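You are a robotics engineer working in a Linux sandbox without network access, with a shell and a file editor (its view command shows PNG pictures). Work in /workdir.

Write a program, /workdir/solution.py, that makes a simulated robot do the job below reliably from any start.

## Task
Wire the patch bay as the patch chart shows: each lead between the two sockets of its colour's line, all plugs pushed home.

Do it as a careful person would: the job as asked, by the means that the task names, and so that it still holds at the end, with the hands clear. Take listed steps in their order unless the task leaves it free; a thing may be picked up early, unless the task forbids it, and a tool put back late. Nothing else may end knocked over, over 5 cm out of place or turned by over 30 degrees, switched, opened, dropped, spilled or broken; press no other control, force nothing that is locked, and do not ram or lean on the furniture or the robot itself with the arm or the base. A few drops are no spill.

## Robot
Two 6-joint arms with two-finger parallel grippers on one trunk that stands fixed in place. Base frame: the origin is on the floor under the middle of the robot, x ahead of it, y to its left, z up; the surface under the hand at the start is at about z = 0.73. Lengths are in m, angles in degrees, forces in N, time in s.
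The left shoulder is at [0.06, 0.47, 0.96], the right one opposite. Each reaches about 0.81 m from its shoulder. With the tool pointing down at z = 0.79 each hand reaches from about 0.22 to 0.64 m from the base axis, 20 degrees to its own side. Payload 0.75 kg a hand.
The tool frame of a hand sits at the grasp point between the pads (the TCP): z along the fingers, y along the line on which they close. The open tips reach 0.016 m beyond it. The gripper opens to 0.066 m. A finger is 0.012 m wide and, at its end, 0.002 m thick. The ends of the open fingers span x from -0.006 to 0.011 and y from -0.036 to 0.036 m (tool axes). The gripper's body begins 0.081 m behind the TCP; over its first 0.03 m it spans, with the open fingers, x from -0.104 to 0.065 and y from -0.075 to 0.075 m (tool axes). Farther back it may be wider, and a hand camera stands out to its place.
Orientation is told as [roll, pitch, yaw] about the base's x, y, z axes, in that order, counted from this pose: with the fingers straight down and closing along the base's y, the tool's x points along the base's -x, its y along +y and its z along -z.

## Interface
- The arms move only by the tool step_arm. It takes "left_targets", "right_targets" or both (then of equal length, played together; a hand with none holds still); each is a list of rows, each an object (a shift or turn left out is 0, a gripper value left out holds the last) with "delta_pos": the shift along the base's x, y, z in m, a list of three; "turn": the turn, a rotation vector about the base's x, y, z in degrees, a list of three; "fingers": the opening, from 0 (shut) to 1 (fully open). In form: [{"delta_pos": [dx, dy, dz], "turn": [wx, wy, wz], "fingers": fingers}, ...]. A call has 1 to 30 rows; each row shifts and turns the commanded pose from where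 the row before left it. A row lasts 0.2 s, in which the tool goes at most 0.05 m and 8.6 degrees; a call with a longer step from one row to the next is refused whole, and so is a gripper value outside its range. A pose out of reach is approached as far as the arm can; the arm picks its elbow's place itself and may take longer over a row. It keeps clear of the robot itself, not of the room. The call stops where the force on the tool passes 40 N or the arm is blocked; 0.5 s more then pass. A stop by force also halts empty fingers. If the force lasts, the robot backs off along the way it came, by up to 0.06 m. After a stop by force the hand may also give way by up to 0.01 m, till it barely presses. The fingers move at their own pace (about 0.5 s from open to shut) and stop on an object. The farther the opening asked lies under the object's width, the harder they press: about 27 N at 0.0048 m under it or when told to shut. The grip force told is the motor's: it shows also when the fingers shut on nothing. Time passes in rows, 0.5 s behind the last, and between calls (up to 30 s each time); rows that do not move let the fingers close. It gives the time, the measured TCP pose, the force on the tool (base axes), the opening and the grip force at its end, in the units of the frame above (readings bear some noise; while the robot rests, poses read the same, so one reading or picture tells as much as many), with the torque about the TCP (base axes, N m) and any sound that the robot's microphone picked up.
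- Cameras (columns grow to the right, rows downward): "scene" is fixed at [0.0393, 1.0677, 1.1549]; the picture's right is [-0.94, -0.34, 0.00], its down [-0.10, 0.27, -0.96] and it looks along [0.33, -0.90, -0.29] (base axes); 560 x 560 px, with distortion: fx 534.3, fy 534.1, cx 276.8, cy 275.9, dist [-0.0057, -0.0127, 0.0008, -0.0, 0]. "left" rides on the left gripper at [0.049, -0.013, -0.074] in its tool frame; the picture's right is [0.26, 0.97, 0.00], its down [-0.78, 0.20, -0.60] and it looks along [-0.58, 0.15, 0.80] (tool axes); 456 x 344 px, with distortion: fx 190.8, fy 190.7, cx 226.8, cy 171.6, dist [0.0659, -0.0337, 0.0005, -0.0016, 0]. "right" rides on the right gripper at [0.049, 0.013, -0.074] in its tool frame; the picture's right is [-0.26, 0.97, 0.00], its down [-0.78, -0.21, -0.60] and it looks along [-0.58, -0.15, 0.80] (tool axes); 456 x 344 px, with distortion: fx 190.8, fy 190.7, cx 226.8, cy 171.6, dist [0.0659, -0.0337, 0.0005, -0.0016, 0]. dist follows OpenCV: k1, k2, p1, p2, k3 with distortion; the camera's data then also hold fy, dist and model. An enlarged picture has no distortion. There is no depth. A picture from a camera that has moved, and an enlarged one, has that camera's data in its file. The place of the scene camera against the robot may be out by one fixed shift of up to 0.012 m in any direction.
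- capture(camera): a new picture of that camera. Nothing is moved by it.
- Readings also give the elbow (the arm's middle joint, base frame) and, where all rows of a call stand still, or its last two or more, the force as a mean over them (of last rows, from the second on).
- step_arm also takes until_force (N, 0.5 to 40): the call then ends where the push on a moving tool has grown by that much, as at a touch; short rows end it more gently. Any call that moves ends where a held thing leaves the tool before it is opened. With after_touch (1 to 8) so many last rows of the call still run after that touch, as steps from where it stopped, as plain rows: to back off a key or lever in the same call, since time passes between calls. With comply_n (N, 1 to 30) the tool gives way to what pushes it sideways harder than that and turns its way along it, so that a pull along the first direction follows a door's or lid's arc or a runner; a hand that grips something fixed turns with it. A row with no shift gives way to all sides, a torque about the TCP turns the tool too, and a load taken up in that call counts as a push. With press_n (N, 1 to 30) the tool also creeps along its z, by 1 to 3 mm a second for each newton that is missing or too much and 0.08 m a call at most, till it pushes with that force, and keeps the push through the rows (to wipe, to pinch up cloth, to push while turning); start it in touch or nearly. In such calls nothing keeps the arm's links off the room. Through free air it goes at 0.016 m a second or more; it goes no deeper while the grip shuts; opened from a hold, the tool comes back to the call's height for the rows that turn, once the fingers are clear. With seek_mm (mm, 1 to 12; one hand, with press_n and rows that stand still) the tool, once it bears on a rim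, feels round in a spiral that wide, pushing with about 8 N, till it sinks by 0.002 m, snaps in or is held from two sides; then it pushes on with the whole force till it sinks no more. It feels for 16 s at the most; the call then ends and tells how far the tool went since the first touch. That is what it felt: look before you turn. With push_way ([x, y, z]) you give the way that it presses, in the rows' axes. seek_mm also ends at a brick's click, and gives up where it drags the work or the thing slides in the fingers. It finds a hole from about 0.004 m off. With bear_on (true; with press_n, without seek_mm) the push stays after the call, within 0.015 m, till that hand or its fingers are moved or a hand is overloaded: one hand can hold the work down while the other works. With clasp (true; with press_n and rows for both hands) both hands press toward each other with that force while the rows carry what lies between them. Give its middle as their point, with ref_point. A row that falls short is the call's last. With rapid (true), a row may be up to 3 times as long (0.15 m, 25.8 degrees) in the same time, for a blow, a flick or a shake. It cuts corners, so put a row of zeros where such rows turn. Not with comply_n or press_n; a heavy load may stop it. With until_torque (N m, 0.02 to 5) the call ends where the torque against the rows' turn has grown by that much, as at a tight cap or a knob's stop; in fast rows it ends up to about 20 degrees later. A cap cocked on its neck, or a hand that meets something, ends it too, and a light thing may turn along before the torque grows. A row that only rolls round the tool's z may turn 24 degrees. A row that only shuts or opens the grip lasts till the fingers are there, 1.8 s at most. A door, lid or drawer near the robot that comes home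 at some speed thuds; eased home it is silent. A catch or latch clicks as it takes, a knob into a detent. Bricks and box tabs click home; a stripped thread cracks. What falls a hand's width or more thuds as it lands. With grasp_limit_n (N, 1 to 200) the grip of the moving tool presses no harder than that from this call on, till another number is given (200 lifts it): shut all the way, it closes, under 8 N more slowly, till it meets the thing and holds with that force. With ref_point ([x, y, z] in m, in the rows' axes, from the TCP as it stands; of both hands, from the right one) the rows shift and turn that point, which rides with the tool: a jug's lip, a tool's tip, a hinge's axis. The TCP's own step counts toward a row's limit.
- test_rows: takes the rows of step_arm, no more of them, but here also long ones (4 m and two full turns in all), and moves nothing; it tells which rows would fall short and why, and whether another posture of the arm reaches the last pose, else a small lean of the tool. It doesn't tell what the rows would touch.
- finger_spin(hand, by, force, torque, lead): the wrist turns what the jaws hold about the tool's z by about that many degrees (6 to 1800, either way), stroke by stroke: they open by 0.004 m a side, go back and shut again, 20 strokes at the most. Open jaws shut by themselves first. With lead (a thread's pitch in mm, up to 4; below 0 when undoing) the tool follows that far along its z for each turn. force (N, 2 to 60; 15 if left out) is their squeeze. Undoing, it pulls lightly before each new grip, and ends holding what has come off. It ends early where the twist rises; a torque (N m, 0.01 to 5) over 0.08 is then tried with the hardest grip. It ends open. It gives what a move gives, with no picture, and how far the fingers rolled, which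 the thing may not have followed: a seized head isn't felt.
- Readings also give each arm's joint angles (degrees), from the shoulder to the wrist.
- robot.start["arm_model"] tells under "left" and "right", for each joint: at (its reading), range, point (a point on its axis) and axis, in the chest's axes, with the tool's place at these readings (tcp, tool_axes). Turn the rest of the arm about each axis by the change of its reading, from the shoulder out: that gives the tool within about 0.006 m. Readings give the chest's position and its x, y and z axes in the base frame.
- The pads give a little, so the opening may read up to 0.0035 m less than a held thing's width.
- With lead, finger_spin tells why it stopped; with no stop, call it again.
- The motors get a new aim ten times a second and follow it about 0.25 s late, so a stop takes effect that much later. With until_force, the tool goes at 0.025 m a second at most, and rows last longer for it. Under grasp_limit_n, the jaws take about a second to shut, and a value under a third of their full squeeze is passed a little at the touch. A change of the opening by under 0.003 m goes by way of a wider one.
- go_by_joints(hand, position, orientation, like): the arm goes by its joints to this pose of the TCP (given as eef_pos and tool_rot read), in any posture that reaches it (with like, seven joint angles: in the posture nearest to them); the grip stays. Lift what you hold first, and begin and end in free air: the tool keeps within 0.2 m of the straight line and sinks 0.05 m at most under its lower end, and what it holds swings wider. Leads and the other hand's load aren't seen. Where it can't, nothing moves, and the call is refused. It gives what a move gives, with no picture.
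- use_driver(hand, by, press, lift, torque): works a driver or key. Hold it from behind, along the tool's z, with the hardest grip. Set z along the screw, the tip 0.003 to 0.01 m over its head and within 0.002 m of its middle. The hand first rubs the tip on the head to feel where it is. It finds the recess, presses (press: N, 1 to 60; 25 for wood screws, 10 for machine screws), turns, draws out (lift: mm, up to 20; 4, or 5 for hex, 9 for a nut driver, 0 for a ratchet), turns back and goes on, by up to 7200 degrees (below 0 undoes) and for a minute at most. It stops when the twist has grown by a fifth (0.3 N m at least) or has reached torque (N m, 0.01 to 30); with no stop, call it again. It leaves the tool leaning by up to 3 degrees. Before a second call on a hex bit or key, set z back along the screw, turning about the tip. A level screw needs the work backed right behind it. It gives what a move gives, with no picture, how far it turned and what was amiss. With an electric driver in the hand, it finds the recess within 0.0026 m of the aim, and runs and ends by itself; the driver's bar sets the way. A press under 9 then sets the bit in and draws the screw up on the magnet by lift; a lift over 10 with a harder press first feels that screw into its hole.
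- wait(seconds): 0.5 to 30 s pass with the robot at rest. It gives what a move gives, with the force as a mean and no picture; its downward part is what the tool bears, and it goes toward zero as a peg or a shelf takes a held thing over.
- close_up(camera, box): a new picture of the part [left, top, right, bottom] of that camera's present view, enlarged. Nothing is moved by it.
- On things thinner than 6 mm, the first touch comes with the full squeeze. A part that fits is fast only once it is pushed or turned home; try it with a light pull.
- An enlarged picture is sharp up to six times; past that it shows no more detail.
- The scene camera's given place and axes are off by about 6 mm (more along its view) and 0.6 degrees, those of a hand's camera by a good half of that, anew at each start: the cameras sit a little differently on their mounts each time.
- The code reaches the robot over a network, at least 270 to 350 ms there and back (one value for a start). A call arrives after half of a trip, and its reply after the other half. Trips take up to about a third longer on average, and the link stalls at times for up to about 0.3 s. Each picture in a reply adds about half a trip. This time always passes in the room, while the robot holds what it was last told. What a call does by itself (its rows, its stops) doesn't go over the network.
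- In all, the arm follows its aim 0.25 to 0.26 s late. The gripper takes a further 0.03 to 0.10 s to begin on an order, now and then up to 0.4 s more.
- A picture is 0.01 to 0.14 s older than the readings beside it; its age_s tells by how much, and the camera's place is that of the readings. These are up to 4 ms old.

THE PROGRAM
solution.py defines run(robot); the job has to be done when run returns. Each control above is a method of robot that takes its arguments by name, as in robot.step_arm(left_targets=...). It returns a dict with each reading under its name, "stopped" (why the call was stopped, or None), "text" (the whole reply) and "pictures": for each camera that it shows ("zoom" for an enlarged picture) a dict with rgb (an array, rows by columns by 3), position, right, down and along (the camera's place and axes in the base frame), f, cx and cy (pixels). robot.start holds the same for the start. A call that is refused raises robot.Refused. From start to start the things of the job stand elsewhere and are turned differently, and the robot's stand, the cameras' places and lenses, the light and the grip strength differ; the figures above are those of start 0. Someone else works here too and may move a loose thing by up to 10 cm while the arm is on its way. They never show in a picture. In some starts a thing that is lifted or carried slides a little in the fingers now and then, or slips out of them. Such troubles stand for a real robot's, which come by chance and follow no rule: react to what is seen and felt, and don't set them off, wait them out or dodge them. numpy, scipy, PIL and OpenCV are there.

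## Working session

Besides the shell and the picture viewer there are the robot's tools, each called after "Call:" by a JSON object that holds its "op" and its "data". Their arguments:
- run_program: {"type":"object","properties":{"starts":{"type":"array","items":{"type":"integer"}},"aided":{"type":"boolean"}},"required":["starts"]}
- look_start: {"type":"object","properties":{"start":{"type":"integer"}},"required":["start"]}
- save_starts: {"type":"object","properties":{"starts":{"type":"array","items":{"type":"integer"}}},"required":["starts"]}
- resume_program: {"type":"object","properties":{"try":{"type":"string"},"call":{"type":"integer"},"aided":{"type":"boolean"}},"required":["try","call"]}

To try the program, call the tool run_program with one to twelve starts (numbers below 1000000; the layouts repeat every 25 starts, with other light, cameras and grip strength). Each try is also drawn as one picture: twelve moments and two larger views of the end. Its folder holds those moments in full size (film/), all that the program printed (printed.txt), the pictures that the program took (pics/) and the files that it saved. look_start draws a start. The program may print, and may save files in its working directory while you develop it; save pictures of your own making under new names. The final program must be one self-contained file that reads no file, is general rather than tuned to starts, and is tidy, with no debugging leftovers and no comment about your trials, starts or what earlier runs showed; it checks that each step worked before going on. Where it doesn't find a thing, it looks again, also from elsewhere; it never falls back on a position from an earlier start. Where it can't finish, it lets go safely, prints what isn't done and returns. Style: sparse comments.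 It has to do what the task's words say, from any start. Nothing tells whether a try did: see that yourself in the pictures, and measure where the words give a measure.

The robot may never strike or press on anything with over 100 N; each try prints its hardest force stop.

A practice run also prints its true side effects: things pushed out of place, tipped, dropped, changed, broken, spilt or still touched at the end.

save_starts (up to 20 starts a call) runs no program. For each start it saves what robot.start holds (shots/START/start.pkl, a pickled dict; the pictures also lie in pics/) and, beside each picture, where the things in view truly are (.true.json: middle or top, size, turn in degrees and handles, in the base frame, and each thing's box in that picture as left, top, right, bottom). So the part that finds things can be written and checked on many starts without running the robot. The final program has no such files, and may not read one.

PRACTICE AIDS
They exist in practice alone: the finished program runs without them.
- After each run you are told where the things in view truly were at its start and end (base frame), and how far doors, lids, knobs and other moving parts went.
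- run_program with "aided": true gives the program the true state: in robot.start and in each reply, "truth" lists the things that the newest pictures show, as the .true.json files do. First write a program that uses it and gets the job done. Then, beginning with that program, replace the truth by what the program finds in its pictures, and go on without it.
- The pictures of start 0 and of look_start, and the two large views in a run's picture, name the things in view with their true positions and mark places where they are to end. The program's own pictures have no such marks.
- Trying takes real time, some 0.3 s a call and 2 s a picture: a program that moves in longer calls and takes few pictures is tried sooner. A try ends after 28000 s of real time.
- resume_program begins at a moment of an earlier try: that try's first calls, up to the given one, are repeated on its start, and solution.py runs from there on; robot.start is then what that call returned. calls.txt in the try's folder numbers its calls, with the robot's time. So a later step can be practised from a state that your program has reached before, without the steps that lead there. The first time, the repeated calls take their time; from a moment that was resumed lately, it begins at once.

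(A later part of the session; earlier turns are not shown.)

```bash
cd /workdir; cat mk.sh; wc -l src/*.py; cat src/a_arm.py src/b_grid.py
```

```text
#!/bin/bash
cd /workdir; cat src/[a-w]_*.py src/dev_rec.py src/$1.py > solution.py; python3 -m py_compile solution.py && echo built
   360 src/a_arm.py
    56 src/b_grid.py
   163 src/c_bay.py
   237 src/d_plugs.py
    32 src/dev_rec.py
   102 src/e_room.py
    40 src/f_chart.py
   143 src/g_table.py
   172 src/h_insert.py
   322 src/i_job.py
   364 src/j_job.py
    93 src/x_exp1.py
   107 src/x_exp2.py
    94 src/x_exp3.py
    13 src/x_full.py
    31 src/x_survey.py
  2329 total
"""Wires a patch bay as its chart shows: lower row first, then the upper row."""
import collections
import contextlib
import functools
import itertools
import re

import cv2
import numpy as np
from scipy.optimize import least_squares
from scipy.spatial.transform import Rotation

X, Y, Z = np.eye(3)
DEG = np.pi / 180
TABLE = 0.73
OPEN = 0.066
DOWN = np.diag([-1.0, 1.0, -1.0])


class Trouble(Exception):
    """A step did not work."""


def unit(v):
    return v / np.linalg.norm(v, axis=-1, keepdims=True)


def rot(v):
    return cv2.Rodrigues(np.asarray(v, float))[0]


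def rotvec(R):
    return Rotation.from_matrix(R).as_rotvec()


def pose(R, p):
    T = np.eye(4)
    T[:3, :3], T[:3, 3] = R, p
    return T


def inv(T):
    return pose(T[:3, :3].T, -T[:3, :3].T @ T[:3, 3])


def apply(T, p):
    return np.asarray(p) @ T[:3, :3].T + T[:3, 3]


def shifted(T, d):
    return pose(T[:3, :3], T[:3, 3] + d)


def aimed(yaw=0.0, pitch=0.0, roll=0.0):
    """Tool facing yaw, its fingers swung forward by pitch and to the left by roll (degrees)."""
    return rot(Z * yaw * DEG) @ rot(X * roll * DEG) @ rot(-Y * pitch * DEG) @ DOWN


def heading(v):
    return np.arctan2(v[1], v[0]) / DEG


def level(yaw):
    """Level directions with these headings."""
    yaw = np.multiply(yaw, DEG)
    return np.stack([np.cos(yaw), np.sin(yaw), 0 * yaw], -1)


def lattice(*axes):
    return np.array(list(itertools.product(*axes)), float)


# ---------------------------------------------------------------- arms

class Arm:
    """Kinematics of one arm, the errors of its readings, and its motion."""

    JOINTS = [0, 1, 3, 4, 5, 6]
    PLAY = np.array([0.27, 0.58, 0.40, 0.05, 0.05, 0.03]) * DEG
    STIFFNESS = np.array([50.0, 150, 190, 60, 100, 50])
    # Spread of the errors: joint zeros, bending under weight, turn and shift of the camera.
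    SPREAD = np.r_[np.array([1, 0.7, 0.7, 2.5, 1.5, 2.5]) * DEG, np.array([1, 1.5, 4, 4]) * DEG,
                   [0.35 * DEG] * 3, [0.003] * 3]

    def __init__(self, rig, side):
        self.rig, self.side = rig, side
        self.sign = 1 if side == "left" else -1
        model = rig.state["arm_model"][side]
        chest = np.array(rig.state["chest position"])
        self.axes = unit(np.array(model["axis"])[self.JOINTS])
        self.points = np.array(model["point"])[self.JOINTS] + chest
        self.at = np.array(model["at"])[self.JOINTS] * DEG
        self.limits = np.array(model["range"])[self.JOINTS] * DEG
        self.home = pose(rot(rotvec(np.array(model["tool_axes"]).T)), model["tcp"] + chest)
        self.wrist = apply(inv(self.home), self.points[4])
        self.shoulder = self.points[1]
        picture = rig.state["pictures"][side]
        self.lens = {k: v for k, v in picture.items() if k != "rgb"}
        self.size = picture["rgb"].shape[1::-1]
        self.mount = inv(self.home) @ camera_pose(picture)
        self.errors = np.zeros(len(self.SPREAD))
        self.white, self.levels = np.full(3, 160.0), []
        self.q, self.aim, self.doubt = self.at.copy(), self.at.copy(), 1.0
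        self.held = None

    @property
    def opening(self):
        return float(self.read("opening"))

    def read(self, name):
        return np.array(self.rig.state[f"{self.side}_{name}"])

    def chain(self, q):
        """Joint axes, points on them and the tool's pose."""
        R, t = np.eye(3), np.zeros(3)
        axes, points = np.empty((6, 3)), np.empty((6, 3))
        for j, (a, p) in enumerate(zip(self.axes, self.points)):
            axes[j], points[j] = R @ a, R @ p + t
            R = R @ rot(a * (q[j] - self.at[j]))
            t = points[j] - R @ p
        return axes, points, pose(R, t) @ self.home

    def fk(self, q):
        return self.chain(q)[2]

    def levers(self, q):
        axes, points, T = self.chain(q)
        r = apply(T, [0, 0, -0.12]) - points
        return r[:, 0] * axes[:, 1] - r[:, 1] * axes[:, 0]

    def bend(self, levers, errors):
        return errors[:6] + np.r_[0, errors[6:10], 0] * levers

    def true(self, q):
        return self.fk(q + self.bend(self.levers(q), self.errors))

    @property
    def tool(self):
        return self.true(self.q)

    def eye(self, errors=None):
        """The camera's pose in the tool frame."""
        e = self.errors if errors is None else errors
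        return pose(self.mount[:3, :3] @ rot(e[10:13]), self.mount[:3, 3] + e[13:16])

    def ik(self, T):
        """Joint angles with the elbow up and the wrist bent down, or None."""
        w = apply(T, self.wrist) - self.shoulder
        upper, fore = self.points[2] - self.shoulder, self.points[4] - self.points[2]
        a, b, c = (np.linalg.norm(v) for v in (upper, fore, w))
        if not abs(a - b) + 0.02 < c < a + b - 1e-4:
            return None
        out = np.cross(self.axes[1], Z)
        rise = np.arctan2(w[2], np.hypot(*w[:2]))
        d1 = np.arctan2(upper[2], upper @ out) - rise - np.arccos((a * a + c * c - b * b) / (2 * a * c))
        d2 = np.arctan2(fore[2], fore @ out) - rise + np.arccos((b * b + c * c - a * a) / (2 * b * c)) - d1
        q = self.at + [(heading(w) - heading(out)) * DEG * self.axes[0][2], d1, d2, 0, 0, 0]
        q[3:5] = 0
        axes, _, straight = self.chain(q)
        ahead, side = straight[:3, 2], axes[4]
        z = T[:3, 2]
        q[4] = np.arccos(np.clip(ahead @ z, -1, 1))
        hinge = np.cross(ahead, z)
        q[3] = np.arctan2(np.cross(side, hinge) @ axes[3], side @ hinge)
        axes, _, near = self.chain(q)
        q[5] += np.arctan2(np.cross(near[:3, 0], T[:3, 0]) @ axes[5], near[:3, 0] @ T[:3, 0])
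        return self.refine((q + np.pi) % (2 * np.pi) - np.pi, T, 1)

    def refine(self, q, T, steps=3):
        for _ in range(steps):
            axes, points, now = self.chain(q)
            J = np.c_[np.cross(axes, now[:3, 3] - points), 0.2 * axes].T
            miss = np.r_[T[:3, 3] - now[:3, 3], 0.2 * rotvec(T[:3, :3] @ now[:3, :3].T)]
            q = q + np.linalg.solve(J.T @ J + 1e-7 * np.eye(6), J.T @ miss)
        return q

    def solve(self, T):
        """Joint readings at which the tool truly has this pose, or None."""
        q = self.ik(T)
        if q is None:
            return None
        return q - self.bend(self.levers(q - self.errors[:6]), self.errors)

    def margin(self, T):
        """Degrees left to the nearest joint stop or singular posture."""
        q = self.solve(T)
        if q is None:
            return -90.0
        room = np.minimum(q - self.limits[:, 0], self.limits[:, 1] - q) / DEG
        return min(room.min() - 3, (q[2] / DEG - 30) / 2, q[4] / DEG - 10, 100 - abs(q[3]) / DEG)

    def update(self):
        R = Rotation.from_euler("xyz", self.read("tool_rot"), degrees=True).as_matrix() @ DOWN
        q = self.read("joint angles")[self.JOINTS] * DEG
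        self.q = self.refine(q, pose(R, self.read("eef_pos")), 2)

    def plan(self, start, targets, step, turn):
        """Joint readings, row by row, along straight lines through the targets."""
        path = [start]
        for T in targets:
            q0, q1 = path[-1], self.solve(T)
            if q1 is None:
                raise Trouble(f"the {self.side} hand cannot reach {T[:3, 3].round(3)}")
            A, B = self.fk(q0), self.fk(q1)
            angle = max(np.linalg.norm(rotvec(B[:3, :3] @ A[:3, :3].T)), 0.7 * np.abs(q1 - q0).max()) / DEG
            n = int(max(np.linalg.norm(B[:3, 3] - A[:3, 3]) / step, angle / turn)) + 1
            for t in np.arange(1, n + 1) / n:
                q = q0 + t * (q1 - q0)
                if angle < 60:
                    R = rot(t * rotvec(B[:3, :3] @ A[:3, :3].T)) @ A[:3, :3]
                else:
                    R = self.fk(q)[:3, :3]
                line = self.ik(pose(R, A[:3, 3] + t * (B[:3, 3] - A[:3, 3])))
                good = line is not None and line[2] > 24 * DEG and np.abs(line - q).max() < 60 * DEG
                path.append(line if good else q)
        return path

    def aims(self, path):
        """Commands that lead the joints along a path, taking up their friction play as they reverse."""
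        play, aims = np.clip(self.aim - path[0], -self.PLAY, self.PLAY), []
        for q0, q1 in zip(path, path[1:]):
            play = np.clip(play + 8 * (q1 - q0), -self.PLAY, self.PLAY)
            aims.append(q1 + play)
        return aims

    def steer(self, aims, fingers=None, **options):
        rows, poses = [], [self.fk(q) for q in [self.aim, *aims]]
        for A, B in zip(poses, poses[1:]):
            shift, turn = B[:3, 3] - A[:3, 3], rotvec(B[:3, :3] @ A[:3, :3].T) / DEG
            n = int(max(np.linalg.norm(shift) / 0.049, np.linalg.norm(turn) / 8.5)) + 1
            rows += [{"delta_pos": (shift / n).tolist(), "turn": (turn / n).tolist()} for _ in range(n)]
        if fingers is not None:
            rows[0]["fingers"] = min(fingers / OPEN, 1.0)
        self.aim = aims[-1]
        return self.send(rows, **options)

    def send(self, rows, **options):
        for k in range(0, len(rows), 30):
            reply = self.rig.call("step_arm", **{self.side + "_targets": rows[k:k + 30]}, **options)
            if reply["stopped"]:
                self.aim, self.doubt = self.q.copy(), 1.0
                break
        return reply

    def move(self, *targets, step=0.035, turn=7.5, **options):
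        """A move through free air, from which the arm learns how its joints trail their commands."""
        path = self.plan(self.q, targets, step, turn)
        aims = self.aims(path)
        reply = self.steer(aims, **options)
        if not reply["stopped"]:
            lag, span = self.aim - self.q, np.abs(path[-1] - path[0]).max()
            play = aims[-1] - path[-1] if span > 5 * DEG else np.clip(lag, -self.PLAY, self.PLAY)
            # The wrist strays anew with every move, so only a part of its miss is worth correcting.
            self.doubt += 0.02 + (span / (15 * DEG)) ** 2
            self.aim = self.q + play + (lag - play) * np.r_[0, 0, 0, 1, 1, 1] / (1 + self.doubt)
            self.doubt /= 1 + self.doubt
        return reply

    def give(self, point, force):
        """How far the joints yield when this point of the tool exerts a force."""
        axes, points, T = self.chain(self.q)
        return np.cross(axes, apply(T, point) - points) @ force / self.STIFFNESS

    def grip(self, width):
        return self.send([{"fingers": min(width / OPEN, 1.0)}])


# ---------------------------------------------------------------- pictures

def camera_pose(picture):
    R = np.array([picture["right"], picture["down"], picture["along"]]).T
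    return pose(rot(rotvec(R)), picture["position"])


class View:
    """A picture of a hand camera, with the arm's posture when it was taken."""

    def __init__(self, arm, picture):
        self.arm, self.rgb, self.lens = arm, picture["rgb"], picture
        # The arm may have settled a little since its last reading.
        read = arm.fk(arm.q)
        self.q = arm.q = arm.refine(arm.q, shifted(read, picture["position"] - (read @ arm.mount)[:3, 3]), 1)
        self.levers = arm.levers(self.q)
        self.swing = inv(arm.fk(self.q) @ arm.mount) @ camera_pose(picture)
        self.place()

    def place(self):
        self.pose = self.arm.true(self.q) @ self.arm.eye() @ self.swing
        self.in_tool = self.arm.eye() @ pose(self.swing[:3, :3], 0)
        self.tool = self.pose @ inv(self.in_tool)

    def shades(self):
        return shades(self)

    def soft(self):
        return cv2.GaussianBlur(np.sqrt(self.rgb.astype(np.float32) + 5), (0, 0), 0.8)

    def project(self, points, camera=None):
        return pixels(self.lens, apply(inv(self.pose if camera is None else camera), points))

    def rays(self, px):
        """Directions in the camera's frame."""
        lens = self.lens
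        K = np.array([[lens["f"], 0, lens["cx"]], [0, lens.get("fy", lens["f"]), lens["cy"]], [0, 0, 1]])
        xy = cv2.undistortPoints(np.reshape(px, (-1, 1, 2)).astype(float), K, lens.get("dist"))[:, 0]
        return unit(np.c_[xy, np.ones(len(xy))])

    def inside(self, px, margin=0):
        h, w = self.rgb.shape[:2]
        return ((px >= margin) & (px <= [w - 1 - margin, h - 1 - margin])).all(-1)


def pixels(lens, c):
    z = np.maximum(c[..., 2], 1e-3)
    x, y = c[..., 0] / z, c[..., 1] / z
    if lens.get("dist") is not None:
        k1, k2, p1, p2, k3 = lens["dist"]
        r2 = np.minimum(x * x + y * y, 3.0)
        g = 1 + r2 * (k1 + r2 * (k2 + r2 * k3))
        x, y = x * g + 2 * p1 * x * y + p2 * (r2 + 2 * x * x), y * g + p1 * (r2 + 2 * y * y) + 2 * p2 * x * y
    return np.stack([lens["f"] * x + lens["cx"], lens.get("fy", lens["f"]) * y + lens["cy"]], -1)


def sample(image, px):
    px = np.asarray(px, np.float32)
    grid = px.reshape(-1, px.shape[-2], 2)
    out = cv2.remap(image, grid[..., 0], grid[..., 1], cv2.INTER_LINEAR, borderMode=cv2.BORDER_REPLICATE)
    return out.reshape(px.shape[:-1] + image.shape[2:])


class Rig:
    """The robot and its latest readings."""

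    def __init__(self, robot):
        self.robot, self.state = robot, dict(robot.start)
        self.arms = [Arm(self, "left"), Arm(self, "right")]
        self.sounds = []

    def call(self, name, **arguments):
        reply = getattr(self.robot, name)(**arguments)
        self.sounds += re.findall("snap|pop", reply.get("heard") or "")
        if "left_eef_pos" in reply:
            self.state.update(reply)
            for arm in self.arms:
                arm.update()
        return reply

    def look(self, arm, points=None, border=8):
        """The whole view, or a close-up round these points."""
        if points is None:
            return View(arm, self.call("capture", camera=arm.side)["pictures"][arm.side])
        px = pixels(arm.lens, apply(inv(arm.tool @ arm.eye()), points))
        size = np.array(arm.size)
        low, high = np.clip(px.min(0) - border, 0, size), np.clip(px.max(0) + border, 0, size)
        span = size * np.clip(((high - low) / size).max(), 1 / 6, 1)
        corner = np.clip((low + high - span) / 2, 0, size - span)
        box = [int(round(v)) for v in (*corner, *(corner + span))]
        return View(arm, self.call("close_up", camera=arm.side, box=box)["pictures"]["zoom"])


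# ---------------------------------------------------------------- rows of sockets

def dark_spots(rgb, most=90):
    """Centres of the most distinct dark, round spots."""
    grey = rgb.max(2).astype(np.float32)
    grey = np.minimum(grey / (cv2.dilate(cv2.blur(grey, (3, 3)), np.ones((25, 25))) + 25), 1)
    best = np.zeros_like(grey)
    for sigma in (2.0, 2.8, 4.0, 5.6):
        soft = cv2.GaussianBlur(grey, (0, 0), sigma)
        xx, yy, xy = (cv2.Sobel(soft, cv2.CV_32F, i, j) for i, j in ((2, 0), (0, 2), (1, 1)))
        best = np.maximum(best, sigma ** 2 * ((xx + yy) / 2 - np.hypot((xx - yy) / 2, xy)))
    best = cv2.GaussianBlur(best, (0, 0), 1.0)
    v, u = np.nonzero((best == cv2.dilate(best, np.ones((7, 7)))) & (best > 0.25 * best.max()))
    order = np.argsort(-best[v, u])[:most]
    return np.c_[u, v][order].astype(float)


def even_runs(points, least):
    """Runs of points in line whose spacing changes only as perspective changes it."""
    runs = []
    for a, p in enumerate(points):
        for b in np.argsort(np.linalg.norm(points - p, axis=1))[1:9]:
            run, step = [a, b], points[b] - p
            while np.linalg.norm(step) > 8:
                miss = (points - points[run[-1]] - step) @ np.array([step, [-step[1], step[0]]]).T / (step @ step)
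                miss = np.hypot(miss[:, 0], 2 * miss[:, 1])
                if miss.min() > 0.25:
                    break
                run.append(miss.argmin())
                step = points[run[-1]] - points[run[-2]]
            if len(run) >= least:
                runs.append(run)
    return runs


def find_grids(view):
    """Patterns of two rows of eight spots, as pixels: lower row first, columns from the left."""
    spots = dark_spots(view.rgb)
    rays = view.rays(spots)
    flat = rays[:, :2] / rays[:, 2:] * view.lens["f"]
    world = rays @ view.pose[:3, :3].T
    runs = [r for r in even_runs(flat, 8) if len(r) == 8 and np.cross(world[r[0]], world[r[-1]])[2] < 0]
    model = np.array([[c, r] for r in range(2) for c in range(8)], float)
    grids = []
    for lower, upper in itertools.permutations(runs, 2):
        if set(lower) & set(upper) or (world[upper, 2] < world[lower, 2]).any():
            continue
        H = cv2.findHomography(model, flat[lower + upper])[0]
        if H is not None:
            fitted = cv2.perspectiveTransform(model[None], H)[0]
            miss = np.linalg.norm(fitted - flat[lower + upper], axis=1).max()
            if miss < 2.5:
                grids.append((miss, spots[lower + upper]))
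    return [grid for _, grid in sorted(grids, key=lambda g: g[0])]
```

```bash
cd /workdir; cat src/j_job.py
```

```text
# ---------------------------------------------------------------- the job

class Job(Hands):
    """Fills the lower row from the outside in, then the upper row in the reverse order.

    Meanwhile each lead's loose plug waits on the side of its upper socket, fanned out so that it lies free,
    and the leads that are not yet due lie out of the way.
    """

    STEPS, PATIENCE = 90, 9

    def __init__(self, robot):
        super().__init__(robot)
        self.lines, self.sides, self.spreads, self.order = {}, {}, {}, []
        self.laid, self.failed = [], []
        self.setbacks, self.chores = collections.Counter(), collections.Counter()

    def plan(self, lines):
        self.lines = lines
        self.sides = {colour: np.sign(SOCKETS[upper, 1]) for colour, (_, upper) in lines.items()}
        depths = {colour: round(-self.sides[colour] * SOCKETS[lower, 1], 3) for colour, (lower, _) in lines.items()}
        self.order = sorted(lines, key=lambda colour: (depths[colour], self.sides[colour]))
        self.spreads = dict.fromkeys(lines, 58)
        for side in (1, -1):
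            outer = [colour for colour in self.order if self.sides[colour] == side and depths[colour] < 0]
            self.spreads.update(zip(outer, np.linspace(25, 75, len(outer))))
        note('calibrated', errors=[a.errors for a in self.arms], place=self.bay.place, white=[a.white for a in self.arms], chart=self.room.chart, lines=self.lines)

    def seated(self, colour, socket):
        return Plug(colour, (HOME - TIP) * X, X, 1).moved(self.bay.mouth(socket))

    def anchor(self, colour):
        """The lead's plugged end, or None."""
        return next((self.seated(colour, socket) for socket in self.lines[colour] if socket in self.room.filled), None)

    def due(self, colour):
        return next(socket for socket in self.lines[colour] if socket not in self.room.filled)

    def berth(self, colour):
        """Where the lead's loose plug is to wait."""
        return mate_of(self.seated(colour, self.lines[colour][0]), self.sides[colour], self.spreads[colour])

    def hanging(self, arm, held):
        """The tool's poses that hang the other plug over its berth and let its tip touch down, or None."""
        spot = self.berth(held.colour).at(TIP + 0.03)
        ahead = heading(self.seated(held.colour, self.lines[held.colour][0]).at(-0.07) - spot)
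        for nearer, (tilt, droop, drop), turn in itertools.product((0, 0.03, 0.06), HANGS, range(0, 151, 30)):
            yaw = ahead + turn * self.sides[held.colour]
            centre = spot + nearer * level(ahead) + droop * level(yaw)
            poses = [carrying(held, centre + (drop + rise) * Z, yaw, tilt=tilt) for rise in (0.045, -0.015)]
            if all(self.can(arm, T) for T in poses):
                return poses
        return None

    def takers(self, colour):
        """The hands that can plug this lead into the socket that is due."""
        held = nominal_hold(colour)
        arms = [arm for arm in self.arms if self.way_in(arm, held, self.due(colour))]
        return [arm for arm in arms if self.anchor(colour) or self.hanging(arm, held)] or arms

    def failures(self, plug):
        return [grip for grip in self.failed
                if grip.plug.colour == plug.colour and np.linalg.norm(grip.plug.centre - plug.centre) < 0.02]

    def loose(self, colour):
        """The lead's loose plugs; looks again from elsewhere if need be."""
        anchor = self.anchor(colour)
        near = anchor and self.table.trace(anchor).path[-1]
        for _ in itertools.chain([None], self.search(near)):
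            plugs = self.table.plugs(colour)[:3]
            log('plugs', colour, [(p.centre[:2] - self.bay.place[:2], round(heading(p.axis)), round(float(p.score), 2)) for p in plugs])
            if any(len(self.failures(plug)) < 2 for plug in plugs):
                break
        return plugs

    def cable(self, colour):
        return max(map(self.table.trace, self.table.plugs(colour)[:2]), key=lambda cable: cable.score, default=None)

    def topmost(self, cable):
        """The free lead that has to be lifted before this one; itself if none lies on it."""
        others = [self.cable(colour) for colour in self.order if colour != cable.colour and not self.anchor(colour)]
        for other in filter(None, others * 2):
            if other is not cable and self.table.lies_on(other, cable):
                log('covered', cable.colour, 'by', other.colour)
                cable = other
        return cable

    def allowed(self, *chore):
        """Counts a chore, which is given up after some tries."""
        self.chores[chore] += 1
        return self.chores[chore] <= 3

    def grips(self, plug):
        takers, failures = self.takers(plug.colour), self.failures(plug)
        crowding = 40 * self.table.clutter(footprints(plug, -0.003, GAPE), plug.colour) + 60 * (0.85 - plug.score)
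        for arm, pitch in itertools.product(self.arms, (22, 15, 30, 0, -15)):
            way = arm in takers and pitch > 0 and self.way_in(arm, nominal_hold(None, pitch), self.due(plug.colour))
            for roll in (0, -10, 10, -20, 20, -30, 30):
                G = grasp_pose(plug, pitch, roll)
                if self.can(arm, G, GAPE, 0.004, 2) and self.can(arm, raised(G, 0.03), GAPE, 0.004, 1):
                    direct = bool(way) and abs(roll) < 25
                    cost = (crowding + 0.7 * abs(roll) + 0.5 * abs(pitch - 22) + max(12 - arm.margin(G), 0)
                            + 500 * max(0.025 - self.room.clearance(G, GAPE), 0) + (way[0] / 2 if direct else 60)
                            + sum(20 + 20 * (g.arm is arm and (g.pitch, g.roll) == (pitch, roll)) for g in failures))
                    yield Grip(cost, arm, plug, pitch, roll, direct)

    def best_grip(self, plugs):
        return min((grip for plug in plugs for grip in self.grips(plug)), key=lambda grip: grip.cost, default=None)

    # ---- moving leads

    def moved(self, colour):
        self.failed = [grip for grip in self.failed if grip.plug.colour != colour]
        self.laid = [other for other in self.laid if other != colour] + [colour] * bool(self.anchor(colour))

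    def is_ready(self, colour, takers, bend, yaw):
        """Whether a lead laid down so can be gripped by the plug that turns it to its side."""
        centre = bend + SPAN * level(yaw) - 0.022 * self.sides[colour] * level(yaw + 90) + (RADIUS - CORD) * Z
        return self.handy(Plug(colour, centre, level(yaw), 1), takers)

    def in_reach(self, colour, takers, bend, yaw):
        return any(self.can(arm, pinch_pose(bend, yaw + turn, pitch), PINCH, 0.015, 8)
                   for arm in takers for turn in (90, -90) for pitch in (0, 15))

    def shift(self, cable, places, suits, weight):
        """Carries a free lead by its bend to a bed in one of these places, best one that suits its takers."""
        colour, takers, ends = cable.colour, self.takers(cable.colour), cable.path[[0, -1]].mean(0)
        beds = sorted(sum((self.table.beds(colour, place) for place in places), []), key=lambda bed: bed[0])
        penalty = functools.cache(lambda k: weight * (not suits(colour, takers, *beds[k][1:])))
        best, tried = (200, None, None), set()
        for pinch in self.pinches(cable, LENGTH / 2 + np.arange(-0.03, 0.031, 0.01), LENGTH / 2):
            if (pinch.arm, pinch.flip, pinch.pitch) in tried:
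                continue
            tried.add((pinch.arm, pinch.flip, pinch.pitch))
            turn = pinch.flip - 90 * np.sign((ends - pinch.point) @ level(pinch.tangent + 90))
            for k, (cost, bend, yaw) in enumerate(beds):
                if pinch.cost + cost >= best[0]:
                    break
                if pinch.arm.sign * bend[1] > -0.12 and pinch.cost + cost + penalty(k) < best[0]:
                    way = [pinch_pose(bend + d * level(yaw) + z * Z, yaw + turn, pinch.pitch) for d, z in LAYING]
                    if all(self.can(pinch.arm, T, PINCH) for T in way[::-3]):
                        best = pinch.cost + cost + penalty(k), pinch, way
                        chosen = cost, penalty(k), bend - self.bay.place[:3], yaw  # dev
        _, pinch, way = best
        if pinch is None:
            raise Trouble(f"the {colour} lead cannot be moved")
        arm, R = pinch.arm, aimed(pinch.tangent + pinch.flip, pinch.pitch)
        log('=====', colour, 'shift', places, arm.side, round(pinch.cost), pinch.flip, pinch.pitch, chosen)
        note('shift', colour=colour, path=cable.path, bend=chosen[2] + self.bay.place[:3], yaw=chosen[3])
        self.pinch_up(colour, pinch)
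        lift = [pose(R, pinch.point + share * (ends - pinch.point) + z * Z) for share, z in ((0.3, 0.1), (1, 0.2), (1.3, 0.29))]
        high = [self.over_middle(lift[-1]), self.over_middle(way[0])]
        self.travel(arm, *[T for T in lift[:-1] + high + way[:1] if self.can(arm, T, PINCH)], step=0.025)
        self.rig.call("wait", seconds=1.5)
        self.travel(arm, *[T for T in way[1:-1] if self.can(arm, T, PINCH)], step=0.025)
        arm.move(way[-1], step=0.012)
        self.let_go(arm)
        self.moved(colour)

    def tug(self, colour):
        """Draws a plugged lead by its cable onto the open table."""
        anchor, side = self.anchor(colour), self.sides[colour]
        for pinch in self.pinches(self.table.trace(anchor), np.arange(0.11, 0.245, 0.01), 0.22)[:40]:
            for bearing, tangent in itertools.product((125, 145), (80, 110, 50, 140)):
                spot = anchor.at(TAIL) + 0.68 * pinch.run * level(side * bearing)
                T = pinch_pose(np.r_[spot[:2], TABLE + 0.008], side * tangent + pinch.flip, pinch.pitch)
                if all(self.can(pinch.arm, raised(T, height), PINCH) for height in (0, 0.07)):
                    log('=====', colour, 'tug', pinch.arm.side, round(pinch.cost), pinch.run, pinch.flip, pinch.pitch, bearing, tangent)
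                    self.pinch_up(colour, pinch)
                    self.carry(pinch.arm, raised(T, 0.07))
                    pinch.arm.move(T, step=0.012)
                    self.let_go(pinch.arm)
                    return self.moved(colour)
        raise Trouble(f"the {colour} lead is out of reach")

    def set_down(self, arm, takers):
        """Lays the held plug on bare table where its cable leaves it be and one of these hands can grip it well."""
        colour, now = arm.held.colour, arm.held.moved(arm.tool)
        x, y, yaws = lattice(np.arange(-0.19, -0.05, 0.01), np.arange(-0.45, 0.46, 0.01), np.arange(-180, 180, 15)).T
        centres, axes = np.c_[x, y, 0 * x] + [*self.bay.place[:2], TABLE + RADIUS], level(yaws)

        def off(plug):
            return np.linalg.norm(centres - plug.centre, axis=1) + 0.04 * np.linalg.norm(axes - plug.axis, axis=1)

        anchor = self.anchor(colour)
        costs = 100 * off(now)
        if anchor:
            costs = 300 * np.min([off(mate_of(anchor, hand, spread)) + 0.04 * (hand != self.sides[colour])
                                  for hand in (1, -1) for spread in range(15, 91, 15)], 0)
            costs += (600 if self.pending()[0] == 0 else 100) * off(self.berth(colour))
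            costs += 1000 * (np.linalg.norm(centres - 0.06 * axes - anchor.at(TAIL), axis=1) > 0.2)
        costs += 1000 * (arm.sign * centres[:, 1] < -0.12)
        costs += 1000 * np.all([taker.sign * centres[:, 1] < -0.08 for taker in takers], 0)
        near = np.argsort(costs)[:2500]
        centres, axes, costs = centres[near], axes[near], costs[near] + self.table.berths(colour, centres[near], axes[near])
        for k in np.argsort(costs)[:min(600, (costs < 1000).sum())]:
            spot = Plug(colour, centres[k], axes[k], 1)
            poses = (setting_down(arm.held, spot, roll) for roll in (0, -10, 10))
            T = next((T for T in poses if self.can(arm, T) and self.can(arm, raised(T, 0.045), margin=1)), None)
            if T is not None and self.handy(spot, takers):
                log('set down', round(costs[k]), spot.centre - self.bay.place[:3], round(heading(spot.axis)))
                note('landing', mate=vars(spot))
                self.carry(arm, raised(T, 0.045))
                arm.move(T, step=0.012)
                self.let_go(arm)
                return self.moved(colour)
        raise Trouble(f"there is no room to lay the {colour} plug down")

    def plug_in(self, arm, roll):
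        colour, socket = arm.held.colour, self.due(arm.held.colour)
        insertion = Insertion(arm, self.bay, arm.held, socket, roll)
        goal = insertion.pose(-30, 0, 35)
        hanging = not self.anchor(colour) and self.hanging(arm, arm.held)
        if hanging:
            note('landing', mate=vars(self.berth(colour)))
            now = arm.held.moved(arm.tool)
            lift = self.over_middle(carrying(arm.held, [*now.centre[:2], TABLE + 0.34], heading(now.axis)))
            self.travel(arm, *[lift] * bool(self.can(arm, lift)), hanging[0], step=0.03)
            self.travel(arm, hanging[1], goal, step=0.025)
        else:
            self.carry(arm, goal)
        self.drive(insertion, insertion.run)
        try:
            self.secure(arm, colour, socket, roll, insertion.snapped)
        finally:
            self.moved(colour)
        self.setbacks[colour] = 0

    def take(self, grip, plug_in=True):
        """Picks up a loose plug and plugs it in, or else lays it where that can be done."""
        arm, colour = grip.arm, grip.plug.colour
        log('=====', colour, self.due(colour) if plug_in else 'fan', arm.side, round(grip.cost), grip.pitch, grip.roll)
        note('step', colour=colour, sock=self.due(colour), side=arm.side, plug=vars(grip.plug))
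        self.failed.append(grip)
        self.pick(grip)
        way = plug_in and firm(arm.held) and self.way_in(arm, arm.held, self.due(colour))
        log('way', way)
        if way:
            self.plug_in(arm, way[1])
        else:
            self.setbacks[colour] += 0.5 * plug_in
            self.set_down(arm, self.takers(colour))

    # ---- deciding

    def start_lead(self, colour):
        """Plugs a free lead in by the plug that turns it to its side, or lays it ready for that."""
        plugs = self.loose(colour)
        if not plugs:
            raise Trouble(f"the {colour} lead was not found")
        top = self.topmost(self.cable(colour))
        if top.colour != colour and self.allowed(colour, "uncover"):
            return self.shift(top, ("aside",), self.is_ready, 25)
        sure = [plug for plug in plugs[:2] if plug.score > min(0.55, plugs[0].score - 0.1)]
        proper = [plug for plug in sure if self.table.trace(plug).hand == self.sides[colour]]
        grip = self.best_grip(proper)
        log('proper', len(proper), grip and (grip.arm.side, round(grip.cost), grip.direct))
        if not (grip and grip.direct and grip.cost < 50):
            self.chores[colour, "ready"] += 1
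            if self.chores[colour, "ready"] % 4:
                return self.shift(self.cable(colour), ("aside", "middle"), self.is_ready, 80)
            grip = grip or self.best_grip(plugs)
        if grip is None:
            raise Trouble(f"the {colour} lead is out of reach")
        self.take(grip)

    def finish_lead(self, colour, plug_in=True):
        grip = self.best_grip(self.loose(colour))
        if grip and grip.cost < 110 and len(self.failures(grip.plug)) < 3:
            return self.take(grip, plug_in)
        self.setbacks[colour] += 0.5
        try:
            self.tug(colour)
        finally:
            self.failed = [g for g in self.failed if g.plug.colour != colour]

    def astray(self, colour):
        """Whether a lead's loose plug lies far from its berth, or in the way of the next one."""
        offs = [plug.centre - self.berth(colour).centre for plug in self.table.plugs(colour)]
        log('berth', colour, [off[:2] * 1000 for off in offs])
        return not any(off[0] > -0.025 and np.linalg.norm(off) < 0.06 for off in offs)

    def tidy(self, later):
        """Does one thing that clears the way for the lower row; tells whether there was any."""
        if later and self.laid and self.astray(self.laid[-1]) and self.allowed(self.laid[-1], "fan"):
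            self.finish_lead(self.laid[-1], plug_in=False)
            return True
        cables = list(filter(None, [self.cable(colour) for colour in later if not self.anchor(colour)]))
        for cable in sorted(cables, key=lambda cable: -np.abs(cable.path[:, 1] - self.bay.place[1]).max()):
            path = cable.path
            tips = path[[0, -1]] + (TIP - TAIL) * unit(path[[0, -1]] - path[[2, -3]])
            if self.room.work_area(np.r_[path, tips]).any() and self.allowed(cable.colour, "stow"):
                self.shift(self.topmost(cable), ("aside",), self.is_ready, 25)
                return True
        # Leads change sides while the middle of the table is still bare.
        for cable in cables * (len(self.laid) == 3):
            across = all(arm.sign * cable.path[:, 1].mean() < -0.1 for arm in self.takers(cable.colour))
            if across and self.topmost(cable) is cable and self.allowed(cable.colour, "pass"):
                self.shift(cable, ("middle",), self.in_reach, 80)
                return True
        return False

    def pending(self):
        """The row that is due, and its leads, the most pressing first."""
        for row, order in enumerate((self.order, self.laid[::-1])):
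            leads = [colour for colour in order
                     if self.lines[colour][row] not in self.room.filled and self.setbacks[colour] < self.PATIENCE]
            if leads:
                return row, sorted(leads, key=lambda colour: leads.index(colour) + 0.3 * self.setbacks[colour])
        return None, []

    def inspect(self, sockets):
        """Looks again at plugs that may have come loose."""
        self.rig.sounds.clear()
        for socket in sockets:
            colour = self.room.filled[socket]
            ways = {arm: self.way_in(arm, nominal_hold(colour), socket) for arm in self.arms}
            for arm in sorted(filter(ways.get, ways), key=ways.get)[:1]:
                with self.safely():
                    T = insertion_pose(nominal_hold(colour), self.bay.mouth(socket), ways[arm][1], -0.005 * X)
                    self.travel(arm, raised(T, 0.06), fingers=OPEN)
                    self.secure(arm, colour, socket, ways[arm][1], socket in self.home)

    @contextlib.contextmanager
    def safely(self, colour=None):
        """Counts a failed step against its lead and frees the hands."""
        try:
            yield
        except (Trouble, self.rig.robot.Refused):
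            log('TROUBLE', _tb.format_exc(limit=-1).strip().split('\n')[-1])
            self.setbacks[colour] += 1
            for arm in self.arms:
                self.recover(arm)

    def recover(self, arm):
        with contextlib.suppress(Trouble):
            if arm.held is not None and arm.opening > 0.008:
                self.set_down(arm, self.arms)
        with contextlib.suppress(Trouble):
            if 0.0008 < arm.opening < 0.015 and arm.tool[2, 3] > TABLE + 0.06:
                self.travel(arm, self.over_middle(shifted(arm.tool, (TABLE + 0.06 - arm.tool[2, 3]) * Z)), step=0.02)
        with contextlib.suppress(Trouble):
            if arm.opening < 0.015 or arm.tool[2, 3] < TABLE + 0.03:
                self.let_go(arm)
        arm.held = None

    def wire(self):
        for _ in range(self.STEPS):
            if "pop" in self.rig.sounds:
                self.inspect(sorted(self.room.filled))
            row, leads = self.pending()
            if not leads:
                break
            if _REC.t > LIMIT: break  # dev
            tidied = True
            with self.safely():
                self.overlook()
                tidied = row == 0 and self.tidy(leads[1:])
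            if not tidied:
                with self.safely(leads[0]):
                    (self.finish_lead if self.anchor(leads[0]) else self.start_lead)(leads[0])
        self.inspect(sorted(set(self.room.filled) - self.home))
```

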